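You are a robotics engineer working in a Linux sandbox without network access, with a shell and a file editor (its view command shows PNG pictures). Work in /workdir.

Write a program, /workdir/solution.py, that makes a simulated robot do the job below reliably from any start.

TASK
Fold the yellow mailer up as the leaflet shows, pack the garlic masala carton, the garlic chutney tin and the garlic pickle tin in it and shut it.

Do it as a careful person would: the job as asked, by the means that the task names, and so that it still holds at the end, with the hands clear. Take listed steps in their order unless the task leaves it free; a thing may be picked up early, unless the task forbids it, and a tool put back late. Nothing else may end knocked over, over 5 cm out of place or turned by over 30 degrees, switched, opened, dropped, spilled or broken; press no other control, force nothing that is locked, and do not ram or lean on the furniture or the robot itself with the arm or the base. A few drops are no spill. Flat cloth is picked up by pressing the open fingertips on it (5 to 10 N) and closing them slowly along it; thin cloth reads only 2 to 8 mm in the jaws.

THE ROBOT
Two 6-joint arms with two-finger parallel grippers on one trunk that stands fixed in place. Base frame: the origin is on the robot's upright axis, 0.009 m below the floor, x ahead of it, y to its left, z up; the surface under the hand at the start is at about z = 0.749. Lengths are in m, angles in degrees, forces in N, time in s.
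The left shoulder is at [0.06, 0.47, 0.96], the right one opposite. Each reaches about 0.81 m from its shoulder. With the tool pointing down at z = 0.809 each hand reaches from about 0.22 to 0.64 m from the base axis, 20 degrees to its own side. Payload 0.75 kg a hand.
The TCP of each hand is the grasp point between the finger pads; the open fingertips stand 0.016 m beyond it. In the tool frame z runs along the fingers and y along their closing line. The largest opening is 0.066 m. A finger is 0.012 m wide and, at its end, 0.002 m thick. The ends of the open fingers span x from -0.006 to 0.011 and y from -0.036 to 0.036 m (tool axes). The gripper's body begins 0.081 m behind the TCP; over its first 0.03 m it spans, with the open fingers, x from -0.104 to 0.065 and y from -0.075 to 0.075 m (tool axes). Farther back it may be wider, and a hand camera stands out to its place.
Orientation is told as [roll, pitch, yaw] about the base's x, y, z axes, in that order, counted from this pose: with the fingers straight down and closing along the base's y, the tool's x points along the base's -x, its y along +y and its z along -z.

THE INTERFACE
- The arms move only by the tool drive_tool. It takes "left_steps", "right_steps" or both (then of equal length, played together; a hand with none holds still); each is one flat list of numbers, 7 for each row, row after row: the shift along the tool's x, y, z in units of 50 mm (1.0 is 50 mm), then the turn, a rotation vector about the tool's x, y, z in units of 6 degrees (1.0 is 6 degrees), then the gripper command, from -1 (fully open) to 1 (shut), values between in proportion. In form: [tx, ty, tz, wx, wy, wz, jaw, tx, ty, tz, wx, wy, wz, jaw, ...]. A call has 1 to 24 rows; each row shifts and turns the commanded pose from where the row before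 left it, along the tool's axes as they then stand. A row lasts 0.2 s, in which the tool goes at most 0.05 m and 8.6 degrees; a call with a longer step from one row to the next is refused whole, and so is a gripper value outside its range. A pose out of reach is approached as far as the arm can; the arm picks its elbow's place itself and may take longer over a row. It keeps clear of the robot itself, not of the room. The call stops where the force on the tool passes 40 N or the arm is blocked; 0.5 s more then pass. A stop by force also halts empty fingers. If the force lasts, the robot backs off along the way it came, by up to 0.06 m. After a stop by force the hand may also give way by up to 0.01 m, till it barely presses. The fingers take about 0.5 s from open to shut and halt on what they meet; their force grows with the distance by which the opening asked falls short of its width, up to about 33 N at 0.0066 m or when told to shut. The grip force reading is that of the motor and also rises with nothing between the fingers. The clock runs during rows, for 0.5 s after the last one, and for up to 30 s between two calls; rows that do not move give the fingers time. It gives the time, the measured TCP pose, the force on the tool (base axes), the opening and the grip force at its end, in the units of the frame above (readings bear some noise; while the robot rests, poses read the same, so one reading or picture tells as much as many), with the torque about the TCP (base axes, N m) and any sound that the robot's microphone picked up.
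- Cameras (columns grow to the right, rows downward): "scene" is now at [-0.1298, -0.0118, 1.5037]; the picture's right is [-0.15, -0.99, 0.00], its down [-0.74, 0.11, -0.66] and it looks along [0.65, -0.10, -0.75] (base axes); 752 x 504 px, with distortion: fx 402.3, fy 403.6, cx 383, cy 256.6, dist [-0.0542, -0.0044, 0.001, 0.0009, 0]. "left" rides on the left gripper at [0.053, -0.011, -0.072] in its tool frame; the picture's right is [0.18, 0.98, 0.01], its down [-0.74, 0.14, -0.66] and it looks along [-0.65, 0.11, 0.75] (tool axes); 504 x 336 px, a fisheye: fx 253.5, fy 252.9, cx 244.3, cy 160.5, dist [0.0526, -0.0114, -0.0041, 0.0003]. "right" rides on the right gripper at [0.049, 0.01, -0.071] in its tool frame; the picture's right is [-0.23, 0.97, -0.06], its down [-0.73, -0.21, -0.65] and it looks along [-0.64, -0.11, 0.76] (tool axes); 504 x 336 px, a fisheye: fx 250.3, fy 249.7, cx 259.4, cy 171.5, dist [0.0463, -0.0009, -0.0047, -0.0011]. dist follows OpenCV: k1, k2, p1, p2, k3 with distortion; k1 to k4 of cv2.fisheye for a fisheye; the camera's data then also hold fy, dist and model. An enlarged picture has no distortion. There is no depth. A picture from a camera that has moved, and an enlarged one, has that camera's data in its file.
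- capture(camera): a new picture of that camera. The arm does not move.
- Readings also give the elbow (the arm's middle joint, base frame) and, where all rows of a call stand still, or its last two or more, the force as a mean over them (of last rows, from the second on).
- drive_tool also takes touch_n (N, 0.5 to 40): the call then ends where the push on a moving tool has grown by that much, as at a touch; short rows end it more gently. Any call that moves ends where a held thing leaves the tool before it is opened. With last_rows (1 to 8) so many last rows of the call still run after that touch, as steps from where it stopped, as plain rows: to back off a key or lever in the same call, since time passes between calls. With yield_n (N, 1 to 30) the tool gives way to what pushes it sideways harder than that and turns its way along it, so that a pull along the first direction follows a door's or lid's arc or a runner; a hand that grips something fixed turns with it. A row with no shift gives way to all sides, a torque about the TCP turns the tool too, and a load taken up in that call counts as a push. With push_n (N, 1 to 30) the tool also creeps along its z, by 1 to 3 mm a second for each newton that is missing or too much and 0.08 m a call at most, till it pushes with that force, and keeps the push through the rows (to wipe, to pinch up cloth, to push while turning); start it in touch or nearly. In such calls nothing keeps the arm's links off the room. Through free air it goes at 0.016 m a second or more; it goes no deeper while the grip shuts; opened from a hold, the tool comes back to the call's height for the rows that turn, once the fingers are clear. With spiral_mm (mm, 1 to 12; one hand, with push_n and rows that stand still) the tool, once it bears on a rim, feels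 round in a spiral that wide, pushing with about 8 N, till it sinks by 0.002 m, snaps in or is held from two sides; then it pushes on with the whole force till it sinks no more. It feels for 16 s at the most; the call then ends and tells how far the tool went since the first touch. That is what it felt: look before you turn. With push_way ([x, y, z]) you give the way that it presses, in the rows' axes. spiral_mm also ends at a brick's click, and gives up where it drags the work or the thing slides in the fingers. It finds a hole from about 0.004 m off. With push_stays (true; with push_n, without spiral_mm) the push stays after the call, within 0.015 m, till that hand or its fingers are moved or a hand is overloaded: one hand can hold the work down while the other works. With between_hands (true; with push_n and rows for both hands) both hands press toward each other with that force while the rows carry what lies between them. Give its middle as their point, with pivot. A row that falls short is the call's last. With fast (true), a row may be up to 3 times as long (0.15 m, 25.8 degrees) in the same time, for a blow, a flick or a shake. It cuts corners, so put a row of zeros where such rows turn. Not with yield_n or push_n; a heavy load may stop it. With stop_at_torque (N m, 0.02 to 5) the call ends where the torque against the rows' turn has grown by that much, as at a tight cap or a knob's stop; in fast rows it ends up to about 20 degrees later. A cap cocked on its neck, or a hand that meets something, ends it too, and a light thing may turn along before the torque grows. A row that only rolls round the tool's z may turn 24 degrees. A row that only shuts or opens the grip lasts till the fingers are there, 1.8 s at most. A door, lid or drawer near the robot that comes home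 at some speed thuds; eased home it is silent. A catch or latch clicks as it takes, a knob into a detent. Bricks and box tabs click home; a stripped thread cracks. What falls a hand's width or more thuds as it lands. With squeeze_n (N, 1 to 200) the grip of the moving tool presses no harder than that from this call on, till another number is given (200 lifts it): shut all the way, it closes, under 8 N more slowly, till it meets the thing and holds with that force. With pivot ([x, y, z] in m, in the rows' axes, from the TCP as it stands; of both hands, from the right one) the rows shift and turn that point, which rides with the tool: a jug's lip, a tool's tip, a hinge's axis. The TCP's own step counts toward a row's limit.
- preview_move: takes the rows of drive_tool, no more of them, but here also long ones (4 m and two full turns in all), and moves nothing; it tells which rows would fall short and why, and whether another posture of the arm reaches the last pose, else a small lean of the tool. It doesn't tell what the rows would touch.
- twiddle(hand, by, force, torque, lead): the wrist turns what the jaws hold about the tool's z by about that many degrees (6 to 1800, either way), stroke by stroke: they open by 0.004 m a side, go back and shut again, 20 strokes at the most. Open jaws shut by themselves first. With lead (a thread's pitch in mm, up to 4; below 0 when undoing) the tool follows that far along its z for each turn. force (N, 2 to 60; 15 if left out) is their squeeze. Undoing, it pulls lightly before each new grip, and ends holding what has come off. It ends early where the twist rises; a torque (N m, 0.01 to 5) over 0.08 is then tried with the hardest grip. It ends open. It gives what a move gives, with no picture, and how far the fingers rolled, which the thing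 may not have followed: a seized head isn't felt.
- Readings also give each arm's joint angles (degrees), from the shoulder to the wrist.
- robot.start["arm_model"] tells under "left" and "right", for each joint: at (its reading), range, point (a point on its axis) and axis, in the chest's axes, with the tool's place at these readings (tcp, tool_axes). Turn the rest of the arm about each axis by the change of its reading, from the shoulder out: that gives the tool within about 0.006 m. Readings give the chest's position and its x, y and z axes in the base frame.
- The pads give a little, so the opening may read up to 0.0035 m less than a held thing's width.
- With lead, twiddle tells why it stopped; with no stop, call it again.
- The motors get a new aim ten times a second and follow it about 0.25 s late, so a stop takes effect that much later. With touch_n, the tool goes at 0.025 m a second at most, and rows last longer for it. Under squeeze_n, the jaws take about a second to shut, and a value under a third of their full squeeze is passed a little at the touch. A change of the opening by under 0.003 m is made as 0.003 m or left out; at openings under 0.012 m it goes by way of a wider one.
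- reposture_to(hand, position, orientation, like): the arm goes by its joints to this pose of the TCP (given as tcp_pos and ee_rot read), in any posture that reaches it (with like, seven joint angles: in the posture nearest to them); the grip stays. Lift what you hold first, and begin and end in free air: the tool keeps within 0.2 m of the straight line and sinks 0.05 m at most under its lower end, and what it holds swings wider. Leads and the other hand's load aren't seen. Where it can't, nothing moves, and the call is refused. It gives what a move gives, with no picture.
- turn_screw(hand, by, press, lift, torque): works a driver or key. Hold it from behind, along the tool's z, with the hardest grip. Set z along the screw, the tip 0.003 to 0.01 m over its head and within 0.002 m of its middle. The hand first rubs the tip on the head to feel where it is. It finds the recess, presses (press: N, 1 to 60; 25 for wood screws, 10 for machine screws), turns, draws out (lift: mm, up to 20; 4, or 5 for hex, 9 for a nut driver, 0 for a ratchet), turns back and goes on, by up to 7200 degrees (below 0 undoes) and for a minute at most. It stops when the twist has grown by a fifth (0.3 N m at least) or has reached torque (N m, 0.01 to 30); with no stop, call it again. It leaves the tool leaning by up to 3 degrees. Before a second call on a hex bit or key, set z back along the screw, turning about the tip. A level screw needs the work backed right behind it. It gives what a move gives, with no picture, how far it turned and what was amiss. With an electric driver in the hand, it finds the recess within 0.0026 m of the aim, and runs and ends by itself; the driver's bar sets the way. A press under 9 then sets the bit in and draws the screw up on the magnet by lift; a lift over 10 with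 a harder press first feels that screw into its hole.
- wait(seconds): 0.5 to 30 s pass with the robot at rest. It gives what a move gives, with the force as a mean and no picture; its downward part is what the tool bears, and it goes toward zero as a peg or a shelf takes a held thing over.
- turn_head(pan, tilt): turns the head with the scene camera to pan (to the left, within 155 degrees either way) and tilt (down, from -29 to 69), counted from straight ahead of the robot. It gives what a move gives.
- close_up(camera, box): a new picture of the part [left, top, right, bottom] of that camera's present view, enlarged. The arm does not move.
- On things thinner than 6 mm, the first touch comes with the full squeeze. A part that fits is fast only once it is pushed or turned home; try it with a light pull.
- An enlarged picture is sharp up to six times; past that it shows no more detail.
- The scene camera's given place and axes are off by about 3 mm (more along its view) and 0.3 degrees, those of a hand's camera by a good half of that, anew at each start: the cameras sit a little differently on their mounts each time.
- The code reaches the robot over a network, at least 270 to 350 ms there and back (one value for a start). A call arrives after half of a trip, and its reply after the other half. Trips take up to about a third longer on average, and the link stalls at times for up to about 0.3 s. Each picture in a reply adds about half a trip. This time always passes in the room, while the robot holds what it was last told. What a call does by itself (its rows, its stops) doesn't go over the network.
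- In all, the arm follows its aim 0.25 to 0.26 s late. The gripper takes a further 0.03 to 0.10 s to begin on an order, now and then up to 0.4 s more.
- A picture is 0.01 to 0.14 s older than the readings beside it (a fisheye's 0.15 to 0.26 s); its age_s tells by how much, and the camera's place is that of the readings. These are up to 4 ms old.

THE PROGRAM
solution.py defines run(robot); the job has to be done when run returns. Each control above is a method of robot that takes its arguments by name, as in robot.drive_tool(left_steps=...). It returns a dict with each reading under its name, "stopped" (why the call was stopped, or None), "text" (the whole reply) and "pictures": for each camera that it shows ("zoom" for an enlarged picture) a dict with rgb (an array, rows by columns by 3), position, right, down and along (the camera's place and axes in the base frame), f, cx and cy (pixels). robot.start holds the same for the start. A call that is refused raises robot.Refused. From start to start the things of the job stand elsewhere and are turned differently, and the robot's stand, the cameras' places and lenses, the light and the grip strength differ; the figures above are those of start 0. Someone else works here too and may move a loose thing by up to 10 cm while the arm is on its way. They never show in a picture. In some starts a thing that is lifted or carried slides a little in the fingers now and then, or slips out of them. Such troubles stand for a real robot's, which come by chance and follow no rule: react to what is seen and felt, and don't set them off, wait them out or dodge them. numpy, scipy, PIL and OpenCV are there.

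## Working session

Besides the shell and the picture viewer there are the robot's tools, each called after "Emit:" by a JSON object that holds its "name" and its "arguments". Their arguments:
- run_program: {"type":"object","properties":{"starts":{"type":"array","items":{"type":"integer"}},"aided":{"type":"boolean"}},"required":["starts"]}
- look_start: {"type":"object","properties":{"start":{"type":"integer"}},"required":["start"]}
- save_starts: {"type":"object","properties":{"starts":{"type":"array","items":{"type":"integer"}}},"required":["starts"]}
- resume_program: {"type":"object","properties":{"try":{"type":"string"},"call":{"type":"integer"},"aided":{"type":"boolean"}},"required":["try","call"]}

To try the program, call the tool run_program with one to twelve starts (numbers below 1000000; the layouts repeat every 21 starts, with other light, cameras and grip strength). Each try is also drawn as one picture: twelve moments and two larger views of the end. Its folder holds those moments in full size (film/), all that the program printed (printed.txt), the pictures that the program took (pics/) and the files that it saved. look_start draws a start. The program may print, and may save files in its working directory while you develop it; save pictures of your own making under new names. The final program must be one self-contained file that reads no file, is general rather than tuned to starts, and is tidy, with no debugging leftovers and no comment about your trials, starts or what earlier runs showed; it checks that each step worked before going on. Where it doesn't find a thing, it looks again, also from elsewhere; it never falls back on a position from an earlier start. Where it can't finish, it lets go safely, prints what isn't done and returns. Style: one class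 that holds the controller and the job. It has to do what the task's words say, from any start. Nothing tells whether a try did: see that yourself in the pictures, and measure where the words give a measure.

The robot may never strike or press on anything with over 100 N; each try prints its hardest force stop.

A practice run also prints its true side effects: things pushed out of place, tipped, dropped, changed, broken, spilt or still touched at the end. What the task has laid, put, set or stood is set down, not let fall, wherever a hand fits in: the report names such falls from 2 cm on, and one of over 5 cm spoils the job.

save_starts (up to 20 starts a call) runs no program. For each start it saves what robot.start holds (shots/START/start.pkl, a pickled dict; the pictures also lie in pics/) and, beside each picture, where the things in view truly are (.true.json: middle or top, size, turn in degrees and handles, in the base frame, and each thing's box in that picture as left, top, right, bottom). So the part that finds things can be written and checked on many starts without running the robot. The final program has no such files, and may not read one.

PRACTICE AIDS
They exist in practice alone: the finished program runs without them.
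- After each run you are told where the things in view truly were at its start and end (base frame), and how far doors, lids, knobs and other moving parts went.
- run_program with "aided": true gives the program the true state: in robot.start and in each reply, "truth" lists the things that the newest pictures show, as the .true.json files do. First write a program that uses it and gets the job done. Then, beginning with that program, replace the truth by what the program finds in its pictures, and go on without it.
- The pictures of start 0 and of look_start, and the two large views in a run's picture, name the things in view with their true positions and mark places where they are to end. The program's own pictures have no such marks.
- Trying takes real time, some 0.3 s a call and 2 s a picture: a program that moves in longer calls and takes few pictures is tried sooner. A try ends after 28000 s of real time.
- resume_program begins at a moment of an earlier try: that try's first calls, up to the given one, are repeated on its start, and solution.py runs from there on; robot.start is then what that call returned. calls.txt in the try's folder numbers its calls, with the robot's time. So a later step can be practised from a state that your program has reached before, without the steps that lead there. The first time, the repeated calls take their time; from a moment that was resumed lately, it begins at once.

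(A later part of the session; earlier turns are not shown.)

```bash
cd /workdir && ls runs/085_start97 runs/085_start97/pics && cat runs/085_start97/printed.txt | head -40 && cat runs/085_start97/log.txt | cut -c1-220 | head -60
```

```text
runs/085_start97:
calls.txt
film
film.png
log.txt
pics
printed.txt
solution.py
state_0.pkl
views.pkl

runs/085_start97/pics:
000_left.json
000_left.png
000_right.json
000_right.png
000_scene.json
000_scene.png
006_scene.json
006_scene.png
007_zoom.json
007_zoom.png
008_zoom.json
008_zoom.png
012_zoom.json
012_zoom.png
013_left.json
013_left.png
016_left.json
016_left.png
020_left.json
020_left.png
024_left.json
024_left.png
028_left.json
028_left.png
031_left.json
031_left.png
035_left.json
035_left.png
039_left.json
039_left.png
045_zoom.json
045_zoom.png
046_right.json
046_right.png
050_right.json
050_right.png
054_right.json
054_right.png
058_right.json
058_right.png
062_right.json
062_right.png
065_right.json
065_right.png
069_right.json
069_right.png
073_right.json
073_right.png
077_scene.json
077_scene.png
081_left.json
081_left.png
086_right.json
086_right.png
090_left.json
090_left.png
093_right.json
093_right.png
096_zoom.json
096_zoom.png
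097_scene.json
097_scene.png
099_left.json
099_left.png
103_right.json
103_right.png
106_left.json
106_left.png
110_right.json
110_right.png
112_zoom.json
112_zoom.png
113_scene.json
113_scene.png
115_left.json
115_left.png
118_right.json
118_right.png
122_left.json
122_left.png
125_right.json
125_right.png
128_zoom.json
128_zoom.png
129_scene.json
129_scene.png
131_left.json
131_left.png
134_right.json
134_right.png
138_left.json
138_left.png
141_right.json
141_right.png
144_zoom.json
144_zoom.png
145_scene.json
145_scene.png
147_left.json
147_left.png
150_right.json
150_right.png
154_left.json
154_left.png
157_right.json
157_right.png
159_zoom.json
159_zoom.png
Trouble with 1: the pickle tin is not to be seen.
Trouble with 1: the pickle tin is not to be seen.
Trouble with 1: the pickle tin is not to be seen.
Trouble with 1: the pickle tin is not to be seen.
Trouble with 1: the pickle tin is not to be seen.
Not done: 1, 2, 3, 4, 5, 6, 7, 8, 9, 10, 11, 12, 13, 14, 15, 16.
1 1s ANCHOR survey:2.home:3 left [ 0.  0.  0. -0. -0.  0.] [ 0.  0.  0. -0. -0.  0.]
2 2s ANCHOR survey:2.home:3 right [ 0. -0.  0. -0.  0. -0.] [ 0.   0.1  0.  -0.   0.  -0. ]
6 6s look survey:3.find_blank:8 True met1.00 M[240.1  30.2 741.4  22.4] err[1.1 1.2 3.4 0.4] 
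7 6s look survey:3.find_blank:9 True met0.99 M[240.2  30.2 741.2  22.4] err[1.2 1.2 3.2 0.4] 
10 13s look survey:7.calibrate:16 True met0.99 M[240.1  30.2 741.2  22.4] err[1.1 1.2 3.2 0.4] 
11 13s sight left met1.00 [ 4.4  7.7 -0.3  2.3  1.7  2.6]
14 17s sight left met0.97 [ 3.4 -3.2  3.3  0.2  1.7  1.3]
17 21s sight left met0.92 [-2.1  5.1 -0.6  1.5  0.9  0.3]
20 27s sight left met0.79 [ 0.6 -0.8  0.8 -0.1  0.4 -0.1]
23 31s sight left met0.98 [0.5 0.1 0.5 0.1 0.3 0. ]
26 35s sight left met0.97 [-0.   0.8  2.   0.4  0.3  0.1]
29 40s sight left met0.88 [-0.2  0.6 -0.7 -0.1 -0.  -0.2]
32 46s sight left met1.00 [-0.2 -0.4  0.6  0.1  0.   0. ]
34 51s errors left [ 0.1  0.4  0.2 -0.8  2.3  3.3  9.9 -1.3  5.8 -0.  -0.1 -0.  -0.5  0.9  1.   0.  -0.1 -0. ]
37 56s look survey:7.calibrate:16 True met0.99 M[240.1  30.2 741.2  22.4] err[1.1 1.2 3.2 0.4] 
38 56s sight right met0.99 [ 0.5 -2.   2.5 -1.2  1.9 -2. ]
41 60s sight right met0.97 [-0.2  0.8  0.5 -0.6 -0.3  0. ]
44 64s sight right met0.97 [ 0.8 -1.5  0.1 -0.1  0.2 -0.2]
47 70s sight right met0.99 [ 0.1  0.4 -0.7  0.1  0.1  0. ]
50 74s sight right met0.98 [ 1.   0.5 -0.1 -0.1  0.2 -0.1]
53 79s sight right met0.93 [ 0.8 -1.4  0.   0.2  0.1  0.3]
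56 83s sight right met0.99 [-0.5  0.6  0.1 -0.2  0.   0.1]
59 90s sight right met0.99 [-0.3 -0.3  0.3 -0.1 -0.1 -0.1]
61 95s errors right [-0.3  0.5 -0.6  0.6  2.3  1.5  4.3  1.6  4.2  0.2 -0.  -0.   1.  -0.1  0.8 -0.  -0.   0. ]
61 95s table 16.99999966021216 [113.8  -8.5 741.2] leaflet (array([588.2, 275. ]), np.float64(15.658345299019706))
61 95s MARK 0
61 95s STEP setting the goods aside
62 95s spot make_room:4.find_goods:4 pickle tin False true [ 586. -187.  748.   95.    0.]
62 95s spot make_room:4.find_goods:4 chutney tin [ 681. -164.   90.] true [ 678. -166.  747.   42.    0.]
62 95s spot make_room:4.find_goods:4 masala carton [431. 325.  61.] true [430. 324. 746.  62.   0.]
65 104s spot make_room:4.find_goods:13 pickle tin False true [ 586. -187.  748.   95.    0.]
69 114s spot make_room:4.find_goods:13 pickle tin False true [ 586. -187.  748.   95.    0.]
72 118s spot make_room:4.find_goods:13 pickle tin False true [ 586. -187.  748.   95.    0.]
75 124s spot make_room:4.find_goods:13 pickle tin False true [ 586. -187.  748.   95.    0.]
77 127s look take_stock:7 True met0.99 M[240.1  30.2 741.2  22.4] err[1.1 1.2 3.2 0.4] 
77 127s STEP setting the goods aside
78 127s spot make_room:4.find_goods:4 pickle tin False true [ 586. -187.  748.   95.    0.]
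78 127s spot make_room:4.find_goods:4 chutney tin [ 681. -164.   90.] true [ 678. -166.  747.   42.    0.]
78 127s spot make_room:4.find_goods:4 masala carton [431. 325.  61.] true [430. 324. 746.  62.   0.]
80 131s spot make_room:4.find_goods:13 pickle tin False true [ 586. -187.  748.   95.    0.]
83 135s spot make_room:4.find_goods:13 pickle tin False true [ 586. -187.  748.   95.    0.]
86 140s spot make_room:4.find_goods:13 pickle tin False true [ 586. -187.  748.   95.    0.]
89 146s spot make_room:4.find_goods:13 pickle tin False true [ 586. -187.  748.   95.    0.]
91 149s look take_stock:7 True met0.99 M[240.1  30.3 741.2  22.4] err[1.1 1.3 3.2 0.4] 
91 149s STEP setting the goods aside
92 149s spot make_room:4.find_goods:4 pickle tin False true [ 586. -187.  748.   95.    0.]
92 149s spot make_room:4.find_goods:4 chutney tin [ 681. -164.   90.] true [ 678. -166.  747.   42.    0.]
92 149s spot make_room:4.find_goods:4 masala carton [431. 325.  61.] true [430. 324. 746.  62.   0.]
94 153s spot make_room:4.find_goods:13 pickle tin False true [ 586. -187.  748.   95.    0.]
97 157s spot make_room:4.find_goods:13 pickle tin False true [ 586. -187.  748.   95.    0.]
100 162s spot make_room:4.find_goods:13 pickle tin False true [ 586. -187.  748.   95.    0.]
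103 167s spot make_room:4.find_goods:13 pickle tin False true [ 586. -187.  748.   95.    0.]
105 171s look take_stock:7 True met0.99 M[240.   30.3 741.2  22.4] err[1.  1.3 3.2 0.4] 
105 171s STEP setting the goods aside
106 171s spot make_room:4.find_goods:4 pickle tin False true [ 586. -187.  748.   95.    0.]
106 171s spot make_room:4.find_goods:4 chutney tin [ 681. -164.   90.] true [ 678. -166.  747.   42.    0.]
106 171s spot make_room:4.find_goods:4 masala carton [431. 325.  61.] true [430. 324. 746.  62.   0.]
108 174s spot make_room:4.find_goods:13 pickle tin False true [ 586. -187.  748.   95.    0.]
111 179s spot make_room:4.find_goods:13 pickle tin False true [ 586. -187.  748.   95.    0.]
114 183s spot make_room:4.find_goods:13 pickle tin False true [ 586. -187.  748.   95.    0.]
```

```bash
cd /workdir && cat src/d_goods.py
```

```text
    # ------------------------------------------------------------------ the table and the goods

    def from_above(self, view, image, centre, half, height):
        """An image of the view, laid on a level plane, and the places of its cells."""
        axes = [np.arange(c - r, c + r, max(half) / 200) for c, r in zip(centre, half)]
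        places = np.stack(np.meshgrid(*axes, self.mailer[2, 3] + height), -1)[:, :, 0]
        return sample(np.float32(image), project(view, places)), places

    @staticmethod
    def patches(mask, places):
        """Convex outlines and areas of the patches of a mask from above."""
        cell, mask = places[0, 1, 0] - places[0, 0, 0], np.uint8(mask)
        for kind, size in ((cv2.MORPH_CLOSE, 3), (cv2.MORPH_OPEN, 4)):
            mask = cv2.morphologyEx(mask, kind, np.ones((int(size / cell) * 2 + 1,) * 2))
        contours = cv2.findContours(mask, cv2.RETR_EXTERNAL, cv2.CHAIN_APPROX_SIMPLE)[0]
        return [(places[tuple(cv2.convexHull(contour)[:, 0].T[::-1])],
                 cv2.contourArea(contour) * cell ** 2) for contour in contours]

    def find_table(self):
        """The table runs along its wood's grain and comes at least as near as the blank."""
        red, _ = self.from_above(self.scene, self.scene["rgb"][..., 0], (480, 0), (220, 480), 0)
        dy, dx = np.gradient(cv2.GaussianBlur(np.log(np.nan_to_num(red) + 10), (0, 0), 1.5))
        grain = cv2.blur(np.dstack([dx * dx - dy * dy, 2 * dx * dy]), (21, 21))
        votes, bins = np.histogram(bearing(grain[..., 0], grain[..., 1]) / 2, 50, (-50, 50))
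        square = pose(self.mailer[:3, 3], rot("z", bins[votes.argmax()] + 1))
        blank = apply(inv(square) @ self.mailer, self.points)
        self.table = square @ pose((blank[:, 0].min(), 0, 0))

    def find_leaflet(self):
        """The leaflet's foot is the long near edge of the white patch behind the blank."""
        centre = self.mailer[:3, 3]
        white, places = self.from_above(self.scene, self.scene["rgb"].min(2),
                                        centre[:2] + [400, 0], (250, 480), 0)
        behind = abs(norm(places - centre, axis=2) - 445) < 115
        mask = white > np.nanpercentile(white[behind], [15, 97]).mean()
        feet = [(norm(b - a), (a + b) / 2, bearing(*(rot("z", 90) @ (b - a))[:2]))
                for hull, area in self.patches(mask, places) if area > 15000
                for a, b in zip(hull, np.roll(hull, -1, 0))]
        feet = [foot for foot in feet if abs(foot[2]) < 50 and norm(foot[1] - centre) < 560]
        if feet:
            _, middle, direction = max(feet, key=lambda foot: foot[0])
            self.leaflet = pose(middle, rot("z", direction))

    def work_place(self, h, x, y, yaw, flat=False):
        """A pose for the mailer near the wished one, on the table and short of the leaflet.

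        It gives way to the table's edge along a circle round the hand's shoulder.
        """
        place = pose((x, y * SIDE[h], self.mailer[2, 3]), rot("z", yaw * SIDE[h]))
        bearers = [(x, y * side, 0) for x, y in ((-60, 100), (-25, 165)) for side in (1, -1)]
        over = max(0, -apply(inv(self.table) @ place, bearers)[:, 0].min())
        inward, around = self.table[:3, 0], rot("z", 25 * SIDE[h])[:, 0]
        place = pose(around * over / max(around @ inward, 0.5)) @ place
        if flat and self.leaflet is not None:
            over = max(0, apply(inv(self.leaflet) @ place, self.points)[:, 0].max() + 12)
            place = pose(-inward * over) @ place
        return place

    def spot(self, name, view, centre, half):
        """Note a good's place and direction, if the picture shows it in that area."""
        channel, (*size, height) = GOODS[name][:2]
        rgb = cv2.GaussianBlur(np.float32(view["rgb"]), (0, 0), 0.8) + 8
        own, places = self.from_above(view, rgb[..., channel], centre, half, height - 1.5)
        tint = np.log(own / sample(np.delete(rgb, channel, 2).max(2), project(view, places)))
        if channel == 0:  # wood is reddish itself
            tint -= np.median(np.r_[tint[tint > 0.1], np.zeros(tint.size // 12)]) + 0.25
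        eye, found = view["pose"][:3, 3], []
        for level, glare in ((0, np.inf), (0.12, np.inf), (0.25, np.inf), (0, 215), (0, 195)):
            for hull, area in self.patches((tint > level) | (own > glare), places):
                foot = eye + (hull - eye) * (1 + height / (eye[2] - hull[0, 2]))
                top, both = cv2.intersectConvexConvex(*np.float32([hull[:, :2], foot[:, :2]]))
                if top > 400 and area < 8000:
                    middle, sides, yaw = cv2.minAreaRect(both)
                    colour = np.nanpercentile(tint[norm(places[..., :2] - middle, axis=2) < 35], 92)
                    if min(sides) > 14 and max(sides) < 100 and colour > max(0.22, level + 0.12):
                        doubt = 20 + abs(np.sort(sides) - size).sum() + 8 * (glare < np.inf)
                        found.append((colour ** 2 / doubt, middle, sides, yaw))
        if found:
            _, middle, sides, yaw = max(found)
            across = sides[0] < sides[1]
            if max(sides) < 1.25 * min(sides) and name in self.goods:
                across = cos(2 * (yaw - heading(self.goods[name]))) < 0
            self.goods[name] = pose((*middle, self.mailer[2, 3] - 1.5), rot("z", yaw + 90 * across))
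        return bool(found)

    def find_goods(self, *names):
        """Look for goods with the head's camera, then with the hands' along the deck."""
        self.home(LEFT, RIGHT)
        view = self.picture("scene")
        missing = [name for name in names if not self.spot(name, view, (480, 0), (300, 600))
                   or self.goods[name][0, 3] < DECK[0] + 65]
        for y in (400, 200):
            for h in SIDE:
                if missing:
                    above = hand((320, y, self.mailer[2, 3] + 270), spin=-170, lean=25)
                    self.go(h, self.at(h, above, OPEN, mailer=np.eye(4)))
                    view = self.picture(h)
                    missing = [name for name in missing
                               if not self.spot(name, view, (300, y * SIDE[h]), (200, 220))]
                    self.home(h)
        if missing:
            raise RuntimeError(f"the {missing[0]} is not to be seen")

    @staticmethod
    def before(tips, up=0):
        """The pose from which a grasp is aimed."""
        return pose((0, 0, up)) @ tips @ pose((10, 0, -60))

    def grasp(self, name, place, leans):
        """The most comfortable grasp of a good: its margin, the hand and the fingertips' pose."""
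        options = []
        h = LEFT if place[1, 3] > 0 else RIGHT
        for lean in leans:
            for yaw in range(0, 360, 180 if name == CARTON else 20):
                tips = place @ pose(axes=rot("z", yaw)) @ hand((0, 0, 9), spin=180, lean=lean)
                margin = min(self.margin(h, stage)
                             for stage in (tips, self.before(tips), self.before(tips, 40)))
                ease = min(margin, 12) - abs(lean) / 10 - abs(self.solve(h, tips, 1)[5] + 70) / 60
                options.append((ease, margin, h, tips))
        return max(options, key=lambda option: option[0])[1:]

    def take(self, name, leans):
        """Pick a good up across its width, aiming by the hand's camera; gives the hand."""
        for _ in range(8):
            margin, h, tips = self.grasp(name, self.goods[name], leans)
            if margin < 1:
                self.rake(h, name)
                continue
            self.go(h, (self.before(tips, 40), OPEN))
            for _ in range(4):
                self.move({h: (self.before(tips), OPEN, np.zeros(3))}, free=True)
                last = self.goods[name]
                if not self.spot(name, self.picture(h), last[:2, 3], (140, 140)):
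                    break
                now = self.goods[name]
                twist = ((heading(now) - heading(last) + 90) % 180 - 90) * (name == CARTON)
                tips = nudge(np.r_[(now - last)[:3, 3], 0, 0, twist], last[:3, 3]) @ tips
                if self.margin(h, tips) < -2 or abs(self.solve(h, tips) - self.want[h]).max() > 70:
                    break
                if norm((now - last)[:3, 3]) < 8 and abs(twist) < 12:
                    self.move({h: (tips @ pose((0, 0, -26)), OPEN, np.zeros(3))}, free=True)
                    self.move({h: (tips, OPEN, np.zeros(3))}, step=9, free=True)
                    self.move({h: self.by(h, gap=0)}, still=3, squeeze_n=12)
                    if self.has_good(h):
                        return h
                    self.move({h: self.by(h, gap=OPEN)}, still=2)
            self.move({h: self.by(h, (0, 0, 60))})
            self.find_goods(name)
        raise RuntimeError(f"the {name} cannot be picked up")

    def rake(self, h, name):
        """Draw a good that is too far off to be grasped toward the arm's shoulder."""
        def at(x, z):
            targets = [(outward @ hand((x, 0, z), lean=lean), 36, np.zeros(3))
                       for lean in range(20, 56)]
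            return self.easiest(h, targets, lambda target: target, 8)

        place = self.goods[name][:3, 3]
        outward = pose(place, rot("z", bearing(*(place - SHOULDER[h])[:2])))
        for x, z in ((62, 9), (52, 9), (38, 12), (20, 14)):
            if self.margin(h, at(x, z)[0], 36) > -1:
                self.go(h, at(x - 42, 100))
                self.move({h: [at(x, 45), *(at(x - back, z) for back in (0, 30, 60, 90, 80)),
                               at(x - 80, 100)]}, step=12)
                return self.find_goods(name)
        raise RuntimeError(f"the {name} is out of reach")

    def has_good(self, h):
        return self.width(h) > 12

    def put_down(self, h):
        """Open the fingers a little and draw them off the good."""
        self.move({h: self.by(h, gap=min(OPEN, self.width(h) + 7))}, still=3)
        self.move({h: self.by(h, (0, 0, 30))}, step=8, squeeze_n=200)

    def set_aside(self, names, areas):
        """Set the goods aside that lie in these areas: (pose, length, right edge, left edge)."""
        def room(points):
            local = [(*apply(inv(place), points).T, *sizes) for place, *sizes in areas]
            return np.min([np.max([x - length, right - y, y - left], 0)
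                           for x, y, _, length, right, left in local], 0)

        def handy(place, name):
            return self.grasp(name, place, GOODS[name][3:])[0] > 4

        grid = np.array([(x, y, self.mailer[2, 3] - 1.5)
                         for x in range(280, 690, 15) for y in range(-540, 541, 15)])
        x, y, _ = apply(inv(self.table), grid).T
        grid = grid[(x > 45) & (abs(y + 40) < 560) & (room(grid) > -20)]
        if self.leaflet is not None:
            x, y, _ = apply(inv(self.leaflet), grid).T
            grid = grid[(x < -110) | (abs(y) > 330)]
        for name, least in ((name, least) for least in (25, 25, -10) for name in names):
            place = self.goods[name]
            if room(place[:3, 3]) > least and handy(place, name):
                continue
            h = self.take(name, (0, -15, -30, -45, 20))
            place, grip = self.goods[name], self.tips(h)
            here = place[:3, 3]
            others = [good[:3, 3] for other, good in self.goods.items() if other != name]
            free = grid[norm(grid[:, None] - others, axis=2).min(1) > 90]
            effort = norm(free - here, axis=1) + 20 * np.maximum(42 - room(free), 0)
            motions = (nudge(np.r_[point - here, 0, 0, twist], here)
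                       for point in free[np.argsort(effort)] for twist in (0, 35, -35, 70, -70))
            motion = next((motion for motion in motions
                           if all(self.margin(h, blend(grip, motion @ grip, share)) > 5 * share
                                  for share in np.arange(1, 0, -0.1))
                           and handy(motion @ place, name)), np.eye(4))
            self.move({h: [(pose((0, 0, 36)) @ tips, 0, np.zeros(3))
                           for tips in (grip, motion @ grip)]}, step=18, free=True)
            if self.has_good(h):
                self.move({h: self.by(h, (0, 0, -37))}, step=8)
                self.put_down(h)
            self.move({h: self.by(h, (0, 0, 60))})
            self.find_goods(name)

    def stow(self, h, name):
        """Set the held good down in the tray, where the wings and the flap will miss it.

        The first tin is slid up to the back wall, and the second one up to the first.
        """
        def at(x, y, z):
            return self.mailer @ hand((x, y, z + 10.5), spin=180, lean=lean), 0, np.zeros(3)

        _, _, (ahead, side), lean = GOODS[name]
        half, taken = self.width(h) / 2 + 1, self.by(h)
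        self.move({h: self.by(h, (0, 0, 80))})
        lifted = self.want[h]
        self.swing({h: [self.solve(h, at(-25, 280 * SIDE[h], 85)[0])]})
        if not self.look():
            self.swing({h: [lifted]})
            self.move({h: taken}, step=10)
            self.put_down(h)
            return self.move({h: self.by(h, (0, 0, 60))})
        y = side * (58 - half)
        land, stay = {1: (52 - half, 60 - half), 0: (6, 6),
                      -1: (-1.5 - self.filled / 2, 62 - half - self.filled)}[ahead]
        if ahead > 0:
            self.filled = self.width(h)
        if self.has_good(h):
            self.move({h: [at(-20, y, 85), at(np.clip(land, -20, 12), y, 70), at(land, y, 33)]},
                      step=20, free=True)
        if self.has_good(h):
            self.move({h: [at(land, y, -1), at(stay, y, -1)]}, step=5)
            self.put_down(h)
        self.move({h: self.by(h, (-12, 0, 65))})
        self.leave(h)
        return self.look()

    def pack(self, name):
        for _ in range(5):
            self.relocate(self.work_place(LEFT, 356, 0, 0), (10, 6))
            self.find_goods(name)
            if (abs(apply(inv(self.mailer), self.goods[name][:3, 3]))[:2] < [55, 80]).all():
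                return
            self.set_aside([name], [(self.mailer, 999, -225, 225)])
            self.stow(self.take(name, GOODS[name][3:]), name)
        raise RuntimeError(f"the {name} is not in the mailer")
```

View /workdir/runs/085_start97/pics/077_scene.png

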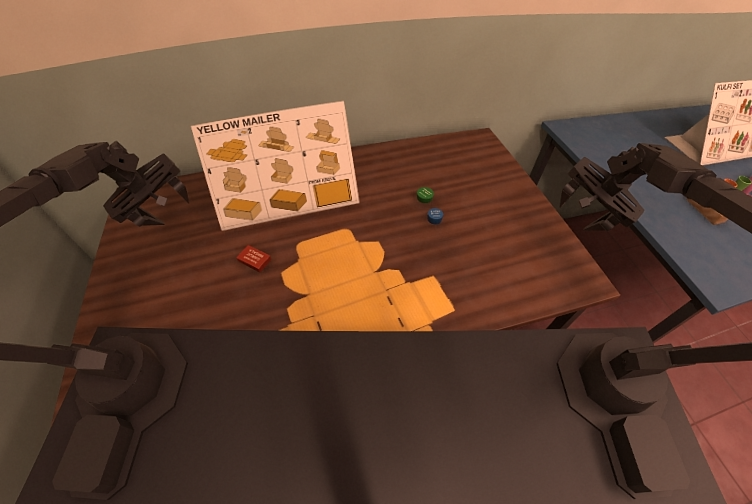

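```bash
cd /workdir && cat tools/spots.py && ls shots | tr '\n' ' ' && grep -n "GOODS" -A6 src/a_head.py | head -30
```

```text
"""spots.py runs-glob [limit]: replay spot() on the hand pictures of take() against the truth"""
exec(open('/workdir/tools/rp.py').read())
import copy
CACHE='/tmp/spots.pkl'; C=pickle.load(open(CACHE,'rb')) if os.path.exists(CACHE) else {}
for d in sorted(glob.glob('/workdir/runs/'+sys.argv[1])):
    r=os.path.basename(d)
    if r in C or not os.path.exists(d+'/views.pkl'): continue
    N={int(m[1]):m[2] for m in re.finditer(r'^(\d+) \S+ spot \S*take:\d+ (\w+ \w+)',open(d+'/log.txt').read(),re.M)}
    C[r]=[(v,N[v['n']]) for v in views(r) if v['n'] in N and v['truth']]
pickle.dump(C,open(CACHE,'wb')); E=[]
for r,L in C.items():
    for v,name in L:
        G=truth_of(v['truth'])[2].get(name)
        if G is None: continue
        view=load(v); ok=J.spot(name,view,J.goods[name][:2,3],(140,140)); g=J.goods[name]
        e=np.r_[g[:2,3]-G[:2],((heading(g)-G[3]+90)%180-90)*(name==CARTON)]; E.append(e)
        if not ok or abs(e).max()>float((sys.argv+[8])[2]): print(r,v['n'],name,ok,e)
print(len(E),np.sqrt(np.mean(np.square(E),0)))
0 1 10 11 12 13 14 15 16 17 18 19 2 3 4 5 6 7 8 9 41:GOODS = {"pickle tin": (2, (48, 48, 24), (1, -1), 25),
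42-         "chutney tin": (1, (52, 52, 21), (-1, -1), 8),
43-         CARTON: (0, (48, 75, 20), (0, 1), 10)}
44-
45-# The blank's panels: parent, distance and direction of the crease, outline on the left half.
46-EAR = [(121.5, 95), (119, 127), (106, 151), (69.5, 151), (65.8, 147.5), (65.8, 95)]
47-SLOT = [(19.5, 88.8), (19.5, 93.8), (45, 93.8), (45, 88.8)]
```

Emit:
{"name": "save_starts", "arguments": {"starts": [1008,1009,1010,1011,1012,1013,1014,1015,1016,1017,1018,1019,1020,1021,1022,1023,1024,1025,1026,1027]}}

```text
shots/1008: start.pkl, pics/000_scene.true.json, pics/000_right.true.json, pics/000_left.true.json
shots/1009: start.pkl, pics/000_scene.true.json, pics/000_right.true.json, pics/000_left.true.json
shots/1010: start.pkl, pics/000_scene.true.json, pics/000_right.true.json, pics/000_left.true.json
shots/1011: start.pkl, pics/000_scene.true.json, pics/000_right.true.json, pics/000_left.true.json
shots/1012: start.pkl, pics/000_scene.true.json, pics/000_right.true.json, pics/000_left.true.json
shots/1013: start.pkl, pics/000_scene.true.json, pics/000_right.true.json, pics/000_left.true.json
shots/1014: start.pkl, pics/000_scene.true.json, pics/000_right.true.json, pics/000_left.true.json
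shots/1015: start.pkl, pics/000_scene.true.json, pics/000_right.true.json, pics/000_left.true.json
shots/1016: start.pkl, pics/000_scene.true.json, pics/000_right.true.json, pics/000_left.true.json
shots/1017: start.pkl, pics/000_scene.true.json, pics/000_right.true.json, pics/000_left.true.json
shots/1018: start.pkl, pics/000_scene.true.json, pics/000_right.true.json, pics/000_left.true.json
shots/1019: start.pkl, pics/000_scene.true.json, pics/000_right.true.json, pics/000_left.true.json
shots/1020: start.pkl, pics/000_scene.true.json, pics/000_right.true.json, pics/000_left.true.json
shots/1021: start.pkl, pics/000_scene.true.json, pics/000_right.true.json, pics/000_left.true.json
shots/1022: start.pkl, pics/000_scene.true.json, pics/000_right.true.json, pics/000_left.true.json
shots/1023: start.pkl, pics/000_scene.true.json, pics/000_right.true.json, pics/000_left.true.json
shots/1024: start.pkl, pics/000_scene.true.json, pics/000_right.true.json, pics/000_left.true.json
shots/1025: start.pkl, pics/000_scene.true.json, pics/000_right.true.json, pics/000_left.true.json
shots/1026: start.pkl, pics/000_scene.true.json, pics/000_right.true.json, pics/000_left.true.json
shots/1027: start.pkl, pics/000_scene.true.json, pics/000_right.true.json, pics/000_left.true.json
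```

Emit:
{"name": "save_starts", "arguments": {"starts": [1029,1030,1031,1032,1033,1034,1035,1036,1037,1038,1039,1040,1041,1042,1043,1044,1045,1046,1047,1048]}}

```text
shots/1029: start.pkl, pics/000_scene.true.json, pics/000_right.true.json, pics/000_left.true.json
shots/1030: start.pkl, pics/000_scene.true.json, pics/000_right.true.json, pics/000_left.true.json
shots/1031: start.pkl, pics/000_scene.true.json, pics/000_right.true.json, pics/000_left.true.json
shots/1032: start.pkl, pics/000_scene.true.json, pics/000_right.true.json, pics/000_left.true.json
shots/1033: start.pkl, pics/000_scene.true.json, pics/000_right.true.json, pics/000_left.true.json
shots/1034: start.pkl, pics/000_scene.true.json, pics/000_right.true.json, pics/000_left.true.json
shots/1035: start.pkl, pics/000_scene.true.json, pics/000_right.true.json, pics/000_left.true.json
shots/1036: start.pkl, pics/000_scene.true.json, pics/000_right.true.json, pics/000_left.true.json
shots/1037: start.pkl, pics/000_scene.true.json, pics/000_right.true.json, pics/000_left.true.json
shots/1038: start.pkl, pics/000_scene.true.json, pics/000_right.true.json, pics/000_left.true.json
shots/1039: start.pkl, pics/000_scene.true.json, pics/000_right.true.json, pics/000_left.true.json
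shots/1040: start.pkl, pics/000_scene.true.json, pics/000_right.true.json, pics/000_left.true.json
shots/1041: start.pkl, pics/000_scene.true.json, pics/000_right.true.json, pics/000_left.true.json
shots/1042: start.pkl, pics/000_scene.true.json, pics/000_right.true.json, pics/000_left.true.json
shots/1043: start.pkl, pics/000_scene.true.json, pics/000_right.true.json, pics/000_left.true.json
shots/1044: start.pkl, pics/000_scene.true.json, pics/000_right.true.json, pics/000_left.true.json
shots/1045: start.pkl, pics/000_scene.true.json, pics/000_right.true.json, pics/000_left.true.json
shots/1046: start.pkl, pics/000_scene.true.json, pics/000_right.true.json, pics/000_left.true.json
shots/1047: start.pkl, pics/000_scene.true.json, pics/000_right.true.json, pics/000_left.true.json
shots/1048: start.pkl, pics/000_scene.true.json, pics/000_right.true.json, pics/000_left.true.json
```

```bash
cd /workdir && cat src/c_eyes.py
```

```text
    # ------------------------------------------------------------------ seeing the mailer

    def build_blank(self):
        """Sample the panels' edges on both faces and draw a map of the flat blank."""
        self.map = np.full((500, 500), 255, np.uint8)
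        edges = []
        for k, (name, side) in enumerate(PARTS):
            half = np.array(PANELS[name][3], float)
            both = [half, half[::-1] * [1, -1]]
            loops = [both[side < 0] if PANELS[name][2] == 90 else np.vstack(both)]
            cv2.fillPoly(self.map, [np.int32(np.round(loops[0] + [150, 250]))], k)
            if name == "base":
                loops += [(np.array(SLOT) * [x, y])[::x * y] for x in (1, -1) for y in (1, -1)]
            for loop in loops:
                for a, b in zip(loop, np.roll(loop, -1, 0)):
                    count, (x, y) = int(norm(b - a) // 4), unit(b - a)
                    edges += [[*a + (b - a) * (i + 0.5) / count, face, y, -x, 0, k]
                              for i in range(count) for face in (1.5, -1.5)]
        edges = np.array(edges)
        self.points, self.outward, self.owner = edges[:, :3], edges[:, 3:6], edges[:, 6].astype(int)
        self.cut = self.panel_at(self.points + 2 * self.outward) == 255

    def panel_at(self, points):
        cell = np.clip(np.round(points[..., :2] + [150, 250]), 0, 499).astype(int)
        return self.map[cell[..., 1], cell[..., 0]]

    def angles(self, h):
        return {name: self.folds[part(name, SIDE[h])] for name in PANELS}

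    def slope(self, h, name):
        return np.degrees(np.arccos(min(frame(name, self.angles(h))[2, 2], 1)))

    def expect(self, h, **angles):
        for name, angle in angles.items():
            self.folds[part(name, SIDE[h])] = angle

    def shape(self, place, folds):
        """The panels' frames and the edge samples in the base frame."""
        frames = [place]
        for (name, side), angle in zip(PARTS[1:], folds[1:]):
            frames.append(frames[part(PANELS[name][0], side)] @ crease(name, side, angle))
        frames = np.array(frames)
        own = frames[self.owner]
        return frames, np.einsum("nij,nj->ni", own[:, :3, :3], self.points) + own[:, :3, 3]

    def picture(self, camera, box=None):
        """A picture with its camera's true pose, its yellowness and what hides things in it."""
        if box is None:
            reply = self.robot.capture(camera=camera)
        else:
            reply = self.robot.close_up(camera=camera, box=box)
        view = dict(reply["pictures"][camera if box is None else "zoom"])
        view["pose"] = pose(np.array(view["position"]) * 1e3,
                            np.c_[view["right"], view["down"], view["along"]])
        if camera in SIDE:
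            view["mount"] = inv(self.reading(camera)) @ view["pose"]
            view["pose"] = self.camera(camera, self.joints(camera), view["mount"])
        smooth = cv2.GaussianBlur(np.float32(view["rgb"]), (0, 0), 0.9)
        yellow = np.maximum(smooth[..., 1] - smooth[..., 2], 0)
        view["yellow"] = yellow / max(np.percentile(yellow, 98), 30)
        view["arms"] = [self.balls(h, self.joints(h), self.width(h)) for h in SIDE]
        return view

    def camera(self, h, q, mount):
        return self.tool(h, q) @ nudge(self.errors[h][2]) @ mount

    def outline(self, view, place, folds):
        """The edge samples at which the yellow should end, their pixels and their normals."""
        frames, points = self.shape(place, folds)
        eye, axes = view["pose"][:3, 3], frames[self.owner, :3, :3]
        rays, ranges = unit(points - eye), norm(points - eye, axis=1)
        outward = np.einsum("nij,nj->ni", axes, self.outward)
        face = axes[:, :, 2] * self.points[:, 2:]
        pixels = project(view, points)
        seen = ((pixels > 6) & (pixels < np.array(view["yellow"].shape[::-1]) - 7)).all(1)
        if eye[0] < DECK[0]:
            seen &= eye[0] + rays[:, 0] * (DECK[1] - eye[2]) / rays[:, 2] > DECK[0] + 8
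        for centres, radii in view["arms"]:
            along, away = rays @ (centres - eye).T, norm(centres - eye, axis=1)
            seen &= ~((away ** 2 - along ** 2 < (radii + 3) ** 2) & (along > radii + 10)
                      & (along < ranges[:, None] + radii)).any(1)
        on_card, probes = np.zeros(len(points), bool), [points, points - face + 3 * outward]
        for k, back in enumerate(inv(frames)):
            start, ends = apply(back, eye), apply(back, probes)
            share = start[2] / (start[2] - ends[..., 2] + 1e-9)
            hit = self.panel_at(start + (ends - start) * share[..., None]) == k
            seen &= ~(hit[0] & (self.owner != k) & ((1 - share[0]) * ranges > 2))
            on_card |= hit[1]
        flank = (outward * rays).sum(1)
        flutes = self.cut & (flank < -0.35)
        seen &= np.where((face * rays).sum(1) < 0, flutes | ~on_card, flutes & on_card)
        dark = project(view, points + np.where(flank[:, None] < -0.35, -face, outward)) - pixels
        normals = unit(project(view, points + np.cross(outward, face)) - pixels)[:, ::-1] * [1, -1]
        normals *= np.sign((normals * dark).sum(1))[:, None]
        return seen, pixels[seen], normals[seen]

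    def search(self, view, place, pivot, spread):
        """The mailer's best pose within a wide spread, by a shrinking random search."""
        seen = self.outline({**view, "arms": []}, place, self.folds)[0]
        frames, points = self.shape(place, self.folds)
        outward = np.einsum("nij,nj->ni", frames[self.owner, :3, :3], self.outward)[seen][::2]
        points, shade = points[seen][::2] - pivot, np.log(view["yellow"] + 0.25)
        random = np.random.default_rng(0)
        tries = random.uniform(-1, 1, (6000, 6)) * spread
        for probe, scatter in ((14, 0.12), (10, 0.08), (7, 0.05), (5, 0.025), (3, 0)):
            turns, shifts = from_turn(tries[:, 3:]).transpose(0, 2, 1), pivot + tries[:, None, :3]
            light, dark = (sample(shade, project(view, (points + d * outward) @ turns + shifts))
                           for d in (-probe, probe))
            best = tries[np.argsort(-np.nansum(np.clip(light - dark, -0.45, 0.45), 1))[:20]]
            tries = np.repeat(best, 50, 0) + random.normal(size=(1000, 6)) * spread * scatter
        return nudge(best[0], pivot) @ place

    def align(self, view, place, folds, pivot, spread):
        """Pull the model's edges onto the picture's.

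        Gives the pose, the folds, the share of edges that were met and the fit's covariance.
        """
        loose = np.flatnonzero(spread)
        prior, change = np.diag(np.r_[spread[loose], 0.5] ** -2.0), np.zeros(len(spread))

        def state(x):
            return nudge(x, pivot) @ place, folds + x[6:]

        for reach in (14, 9, 6, 4, 3, 2.5):
            seen, pixels, normals = self.outline(view, *state(change))
            offsets, contrast = find_edges(view["yellow"], pixels, normals, reach)
            moved = [project(view, self.shape(*state(change + d))[1][seen])
                     for d in np.eye(len(change))[loose] * 0.1]
            slopes = np.c_[((moved - pixels) * normals).sum(2).T / 0.1, np.ones(len(pixels))]
            step = np.zeros(len(prior))
            for _ in range(6):
                miss = offsets - slopes @ step
                weight = np.clip(contrast / 0.08 - 0.5, 0, 1) / (1 + (4 * miss / reach) ** 2) / 2
                cover = inv(slopes.T * weight @ slopes + prior)
                step = cover @ (slopes.T @ (weight * offsets) - prior @ np.r_[change[loose], 0])
            change[loose] += step[:-1]
        met = ((abs(miss) < 1.5) & (contrast > 0.06)).sum() / max(len(miss), 60)
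        return *state(change), met, cover

    def scan(self, view, h, shapes):
        """Of these sets of fold angles, take the one whose edges the picture shows best."""
        def score(shape):
            self.expect(h, **shape)
            _, pixels, normals = self.outline(view, self.mailer, self.folds)
            offsets, contrast = find_edges(view["yellow"], pixels, normals, 5)
            return (np.clip(contrast / 0.08 - 0.5, 0, 1) * (1 - (offsets / 6) ** 2) - 0.45).sum()

        self.expect(h, **max(shapes, key=score))

    def zoom(self, border):
        """A close-up of the mailer and of a border round it, in pixels."""
        pixels = project(self.scene, self.shape(self.mailer, self.folds)[1])
        corners = [pixels.min(0) - border, pixels.max(0) + border]
        corners = np.clip(corners, 0, self.scene["yellow"].shape[::-1])
        return self.picture("scene", [int(x) for x in corners.ravel()])

    def look(self, h=LEFT, *choices, height=0, **unsure):
        """Measure the mailer's pose and folds; true if it lies about where it was thought to.

        Each choice is a list of shapes to pick from; so is a fold named with a range of angles.
        """
        before, expected, fits = self.mailer, self.folds.copy(), []
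        choices += tuple([{name: angle} for angle in range(low, high + 1, 4)]
                         for name, (low, high) in unsure.items())
        spread = np.r_[8, 8, height, 0, 0, 3, 0, np.where(abs(self.folds[1:]) > 4, 4, 1.5)]
        for attempt in range(3):
            if attempt:
                self.mailer = self.search(self.zoom(90), before, before[:3, 3],
                                          np.array([80, 80, 0, 0, 0, 20]) * (attempt + 0.5))
            view, pivot = self.zoom(22), self.mailer[:3, 3]
            if choices:
                self.mailer = self.align(view, self.mailer, self.folds, pivot, spread)[0]
            for shapes in choices:
                self.scan(view, h, shapes)
                spread[[6 + part(name, SIDE[h]) for name in shapes[0]]] = 8
            fits.append(self.align(view, self.mailer, self.folds, pivot, spread))
            if fits[-1][2] > 0.6:
                break
        place, folds, met, _ = max(fits, key=lambda fit: fit[2])
        if met < (0.6 if height else 0.45):
            self.mailer, self.folds = before, expected
            raise RuntimeError("the mailer is not in the shape that it should have")
        self.mailer, self.folds, self.seen_folds = place, folds, folds.copy()
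        return steps_between(before, place, 12, 5) < 1

    def find_blank(self):
        """Find the flat blank, and the table's height from its size in the picture."""
        for pan in (0, 30, -30):
            self.reply = self.robot.turn_head(pan=pan, tilt=52)
            self.scene = self.picture("scene")
            guess = pose(rot("z", pan) @ [340, 0, 745], rot("z", pan))
            self.mailer = self.search(self.scene, guess, guess[:3, 3], [140, 200, 0, 0, 0, 55])
            try:
                self.look(height=30)
                return self.look(height=5)
            except RuntimeError:
                continue
        raise RuntimeError("the mailer is not to be seen")

    # ------------------------------------------------------------------ calibrating the arms

    def sighting(self, h, spread):
        """A hand camera's pose over the blank as its picture shows it, or None."""
        view, q = self.picture(h), self.joints(h)
        pivot = self.tool(h, q)[:3, 3]
        place = self.search(view, self.mailer, pivot, np.repeat(spread, 3))
        loose = np.r_[np.repeat([20, 8], 3), np.zeros(len(PARTS))]
        place, _, met, cover = self.align(view, place, self.folds, pivot, loose)
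        if met < 0.6:
            return None
        noise = cover[:6, :6] + np.diag(np.repeat([0.4, 0.1], 3) ** 2)
        return {"joints": q, "mount": view["mount"], "view": view,
                "tool": self.mailer @ inv(place) @ view["pose"] @ inv(view["mount"]),
                "weight": inv(np.linalg.cholesky(noise))}

    @staticmethod
    def camera_shift(views):
        """How far a hand camera sits off its given place, from the open fingers' outlines."""
        red = np.mean([view["rgb"][..., 0] for view in views], 0) / 120
        view = {**views[0], "pose": np.mean([view["mount"] for view in views], 0)}
        shift = np.zeros(3)
        edges = np.array([np.linspace(*(edge * [1, side, 1])[::side], 10)
                          for side in (1, -1) for edge in FINGER_EDGES])

        def misses(x, ends, normals, clear):
            off = project(view, edges - x).reshape(-1, 2) - ends
            return np.r_[(off * normals).sum(1)[clear], 0.2 * x]

        for reach in (12, 6, 3, 2):
            pixels = project(view, edges - shift)
            normals = (unit(np.gradient(pixels, axis=1))[..., ::-1] * [-1, 1]).reshape(-1, 2)
            offsets, contrast = find_edges(red, pixels.reshape(-1, 2), normals, reach)
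            ends = pixels.reshape(-1, 2) + normals * offsets[:, None]
            shift = least_squares(misses, shift, loss="cauchy", f_scale=reach / 5,
                                  args=(ends, normals, contrast > 0.06)).x
        return shift

    def fit_errors(self, h, sightings):
        """Find the errors of an arm's joints, stand and camera that explain its sightings."""
        likely = np.zeros((3, 6))
        likely[2, :3] = self.camera_shift([seen["view"] for seen in sightings])
        spread = np.array([[2, 1.5, 1.5, 3, 3, 3], [6, 6, 6, 0.4, 0.4, 0.4],
                           [0.3, 0.3, 0.4, 0.2, 0.2, 0.2]])

        def misses(x):
            self.errors[h] = x.reshape(3, 6)
            off = [seen["weight"] @ difference(self.camera(h, seen["joints"], np.eye(4)),
                                               seen["tool"]) for seen in sightings]
            return np.r_[np.ravel(off), ((self.errors[h] - likely) / spread).ravel()]

        fit = least_squares(misses, self.errors[h].ravel(), loss="soft_l1", f_scale=2, ftol=1e-4)
        self.errors[h] = fit.x.reshape(3, 6)

    def calibrate(self, h):
        """Look at the flat blank with a hand's camera from many sides and fit the arm's errors."""
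        stations = [((70, 110, 120), 12, 110, -20), ((100, 150, 70), 5, 90, 10),
                    ((30, 120, 70), 40, 100, 0), ((110, 170, 60), 25, 30, -40),
                    ((20, 190, 50), 8, 90, -90), ((20, 20, 45), 20, 90, -80),
                    ((150, 110, 55), 35, 130, -110), ((130, 90, 50), 18, 150, -190)]
        sightings, seen = [], None
        for (x, y, z), tilt, toward, spin in stations * 2:
            x, y, z = self.mailer[:3, 3] * [0.7, 0.8 * SIDE[h], 1] + [x + 100, y, z]
            tips = self.at(h, hand((x, y, z + 40 * (not sightings)), tilt, toward, spin),
                           mailer=np.eye(4))[0]
            if self.margin(h, tips) < 3:
                continue
            self.swing({h: [self.solve(h, tips)]}, OPEN)
            self.move({h: self.by(h, (0, 0, -4))}, free=True)
            if not seen:
                self.look()
            seen = self.sighting(h, (8, 3) if sightings else (20, 8))
            if seen:
                sightings.append(seen)
                self.fit_errors(h, sightings)
            if len(sightings) == len(stations):
                break
        self.move({h: self.by(h, (0, 0, 60))})
        self.home(h)
        if len(sightings) < 5:
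            raise RuntimeError(f"the {h} hand's camera does not make out the blank")
```

```bash
cd /workdir && cat tools/rp.py && ls shots/1008/pics && cat shots/1008/pics/000_scene.true.json | head -c 1500 && python - <<'E'
import cv2,glob,numpy as np
fs=sorted(glob.glob('/workdir/shots/10[0-9][0-9]/pics/000_scene.png'))
ims=[cv2.resize(cv2.imread(f),(250,168),interpolation=cv2.INTER_AREA) for f in fs]
for im,f in zip(ims,fs): cv2.putText(im,f.split('/')[3],(90,160),0,0.5,(255,255,255),1)
cv2.imwrite('/workdir/v/a.png',np.vstack([np.hstack(ims[i:i+8]) for i in range(0,40,8)]))
E
```

```text
"""replay helpers"""
import sys,pickle,glob,os,re
exec(compile(''.join(open(f).read() for f in sorted(glob.glob('/workdir/src/?_*.py'))),'job','exec'))
_d=open('/workdir/tools/debug.py').read(); exec(_d[_d.index('TN='):_d.index('LOG=')]); exec(_d[_d.index('def truth_of'):_d.index('class Debug')])
np.set_printoptions(precision=1,suppress=True,linewidth=200)
def views(run):
    out=[]; d=glob.glob(f'/workdir/runs/{run}')[0]
    with open(d+'/views.pkl','rb') as f:
        while f.peek(1): v=pickle.load(f); v['n']=v['state']['n']; out.append(v)
    F=[f for n,f in sorted((int(os.path.basename(f).split('_')[0]),f) for f in glob.glob(d+'/pics/*.png'))][-len(out):]
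    for v,f in zip(out,F): v['file']=f; assert v['cam'] in f
    return out
class Fake:
    start=pickle.load(open('/workdir/shots/0/start.pkl','rb'))
    def capture(s,camera): return s.out
    def close_up(s,camera,box): return s.out
J=MailerJob(Fake())
def load(v,j=J):
    import copy
    j.__dict__.update(copy.deepcopy(v['state'])); w={k:x for k,x in v['view'].items() if k not in('pose','mount','arms')}; w['rgb']=cv2.imread(v['file'])[...,::-1].copy(); j.robot.out={'pictures':{v['cam']:w},**v['state']['reply']}
    if j.scene: j.scene['yellow']=np.zeros((504,752))
    return j.picture('scene',1) if v['cam']=='zoom' else j.picture(v['cam'])
def draw(view,place,folds,k=1,j=J):
    im=cv2.resize(view['rgb'][...,::-1],None,fx=k,fy=k)
    for p in j.outline(view,place,folds)[1]: cv2.circle(im,tuple(np.int32((p+.5)*k)),1,(0,0,255),-1)
    return im
def grid(ims,cols,f='/workdir/v/a.png',w=None):
    H,W=ims[0].shape[:2]
    if w: H,W=H*w//W,w
    ims=[cv2.resize(i,(W,H),interpolation=cv2.INTER_AREA) for i in ims]; ims+=[ims[0]*0]*(-len(ims)%cols); cv2.imwrite(f,np.vstack([np.hstack(ims[i:i+cols]) for i in range(0,len(ims),cols)]))
000_left.json
000_left.png
000_left.true.json
000_right.json
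000_right.png
000_right.true.json
000_scene.json
000_scene.png
000_scene.true.json
{"time_s": 0.0, "things": [{"name": "yellow mailer", "centre": [0.385, -0.125, 0.751], "size": [0.196, 0.123, 0.003], "yaw": -104.0, "tilt": 0, "foot_top_z": [0.749, 0.752], "box": [333, 247, 405, 284]}, {"name": "garlic masala carton", "centre": [0.431, -0.356, 0.758], "size": [0.077, 0.049, 0.019], "yaw": 136.0, "tilt": 0, "foot_top_z": [0.749, 0.768], "box": [428, 223, 454, 249]}, {"name": "yellow mailer inside", "top": [0.388, -0.126, 0.752], "size": [0.152, 0.096], "yaw": -104.0}, {"name": "garlic chutney tin", "centre": [0.655, 0.153, 0.759], "size": [0.051, 0.051, 0.021], "yaw": -22.0, "tilt": 0, "foot_top_z": [0.749, 0.77], "box": [266, 211, 275, 220]}, {"name": "garlic pickle tin", "centre": [0.251, -0.498, 0.761], "size": [0.051, 0.051, 0.023], "yaw": -156.0, "tilt": 0, "foot_top_z": [0.749, 0.772], "box": [501, 266, 522, 285]}, {"name": "yellow mailer left front ear", "centre": [0.326, 0.017, 0.751], "handles": [[0.335, 0.037, 0.751]], "moves": "turns", "axis": [0.97, -0.25, 0.0], "pivot": [0.317, -0.009, 0.751], "now": -0.0, "shut_open": [90.0, 0.0], "box": [311, 283, 334, 302]}, {"name": "yellow mailer left outer wall", "centre": [0.417, 0.001, 0.751], "moves": "turns", "axis": [0.97, -0.25, 0.0], "pivot": [0.409, -0.029, 0.751], "now": 0.0, "shut_open": [90.0, 0.0], "box": [310, 247, 337, 283]}, {"name": "yellow mailer left wall top", "centre": [0.425, 0.035, 0.751], "moves": "turns", "axis": [0.97, -0.25, 0.0], "pivot": [0.424, 0.032, 0.751], "now": 0.0, "shut_
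```

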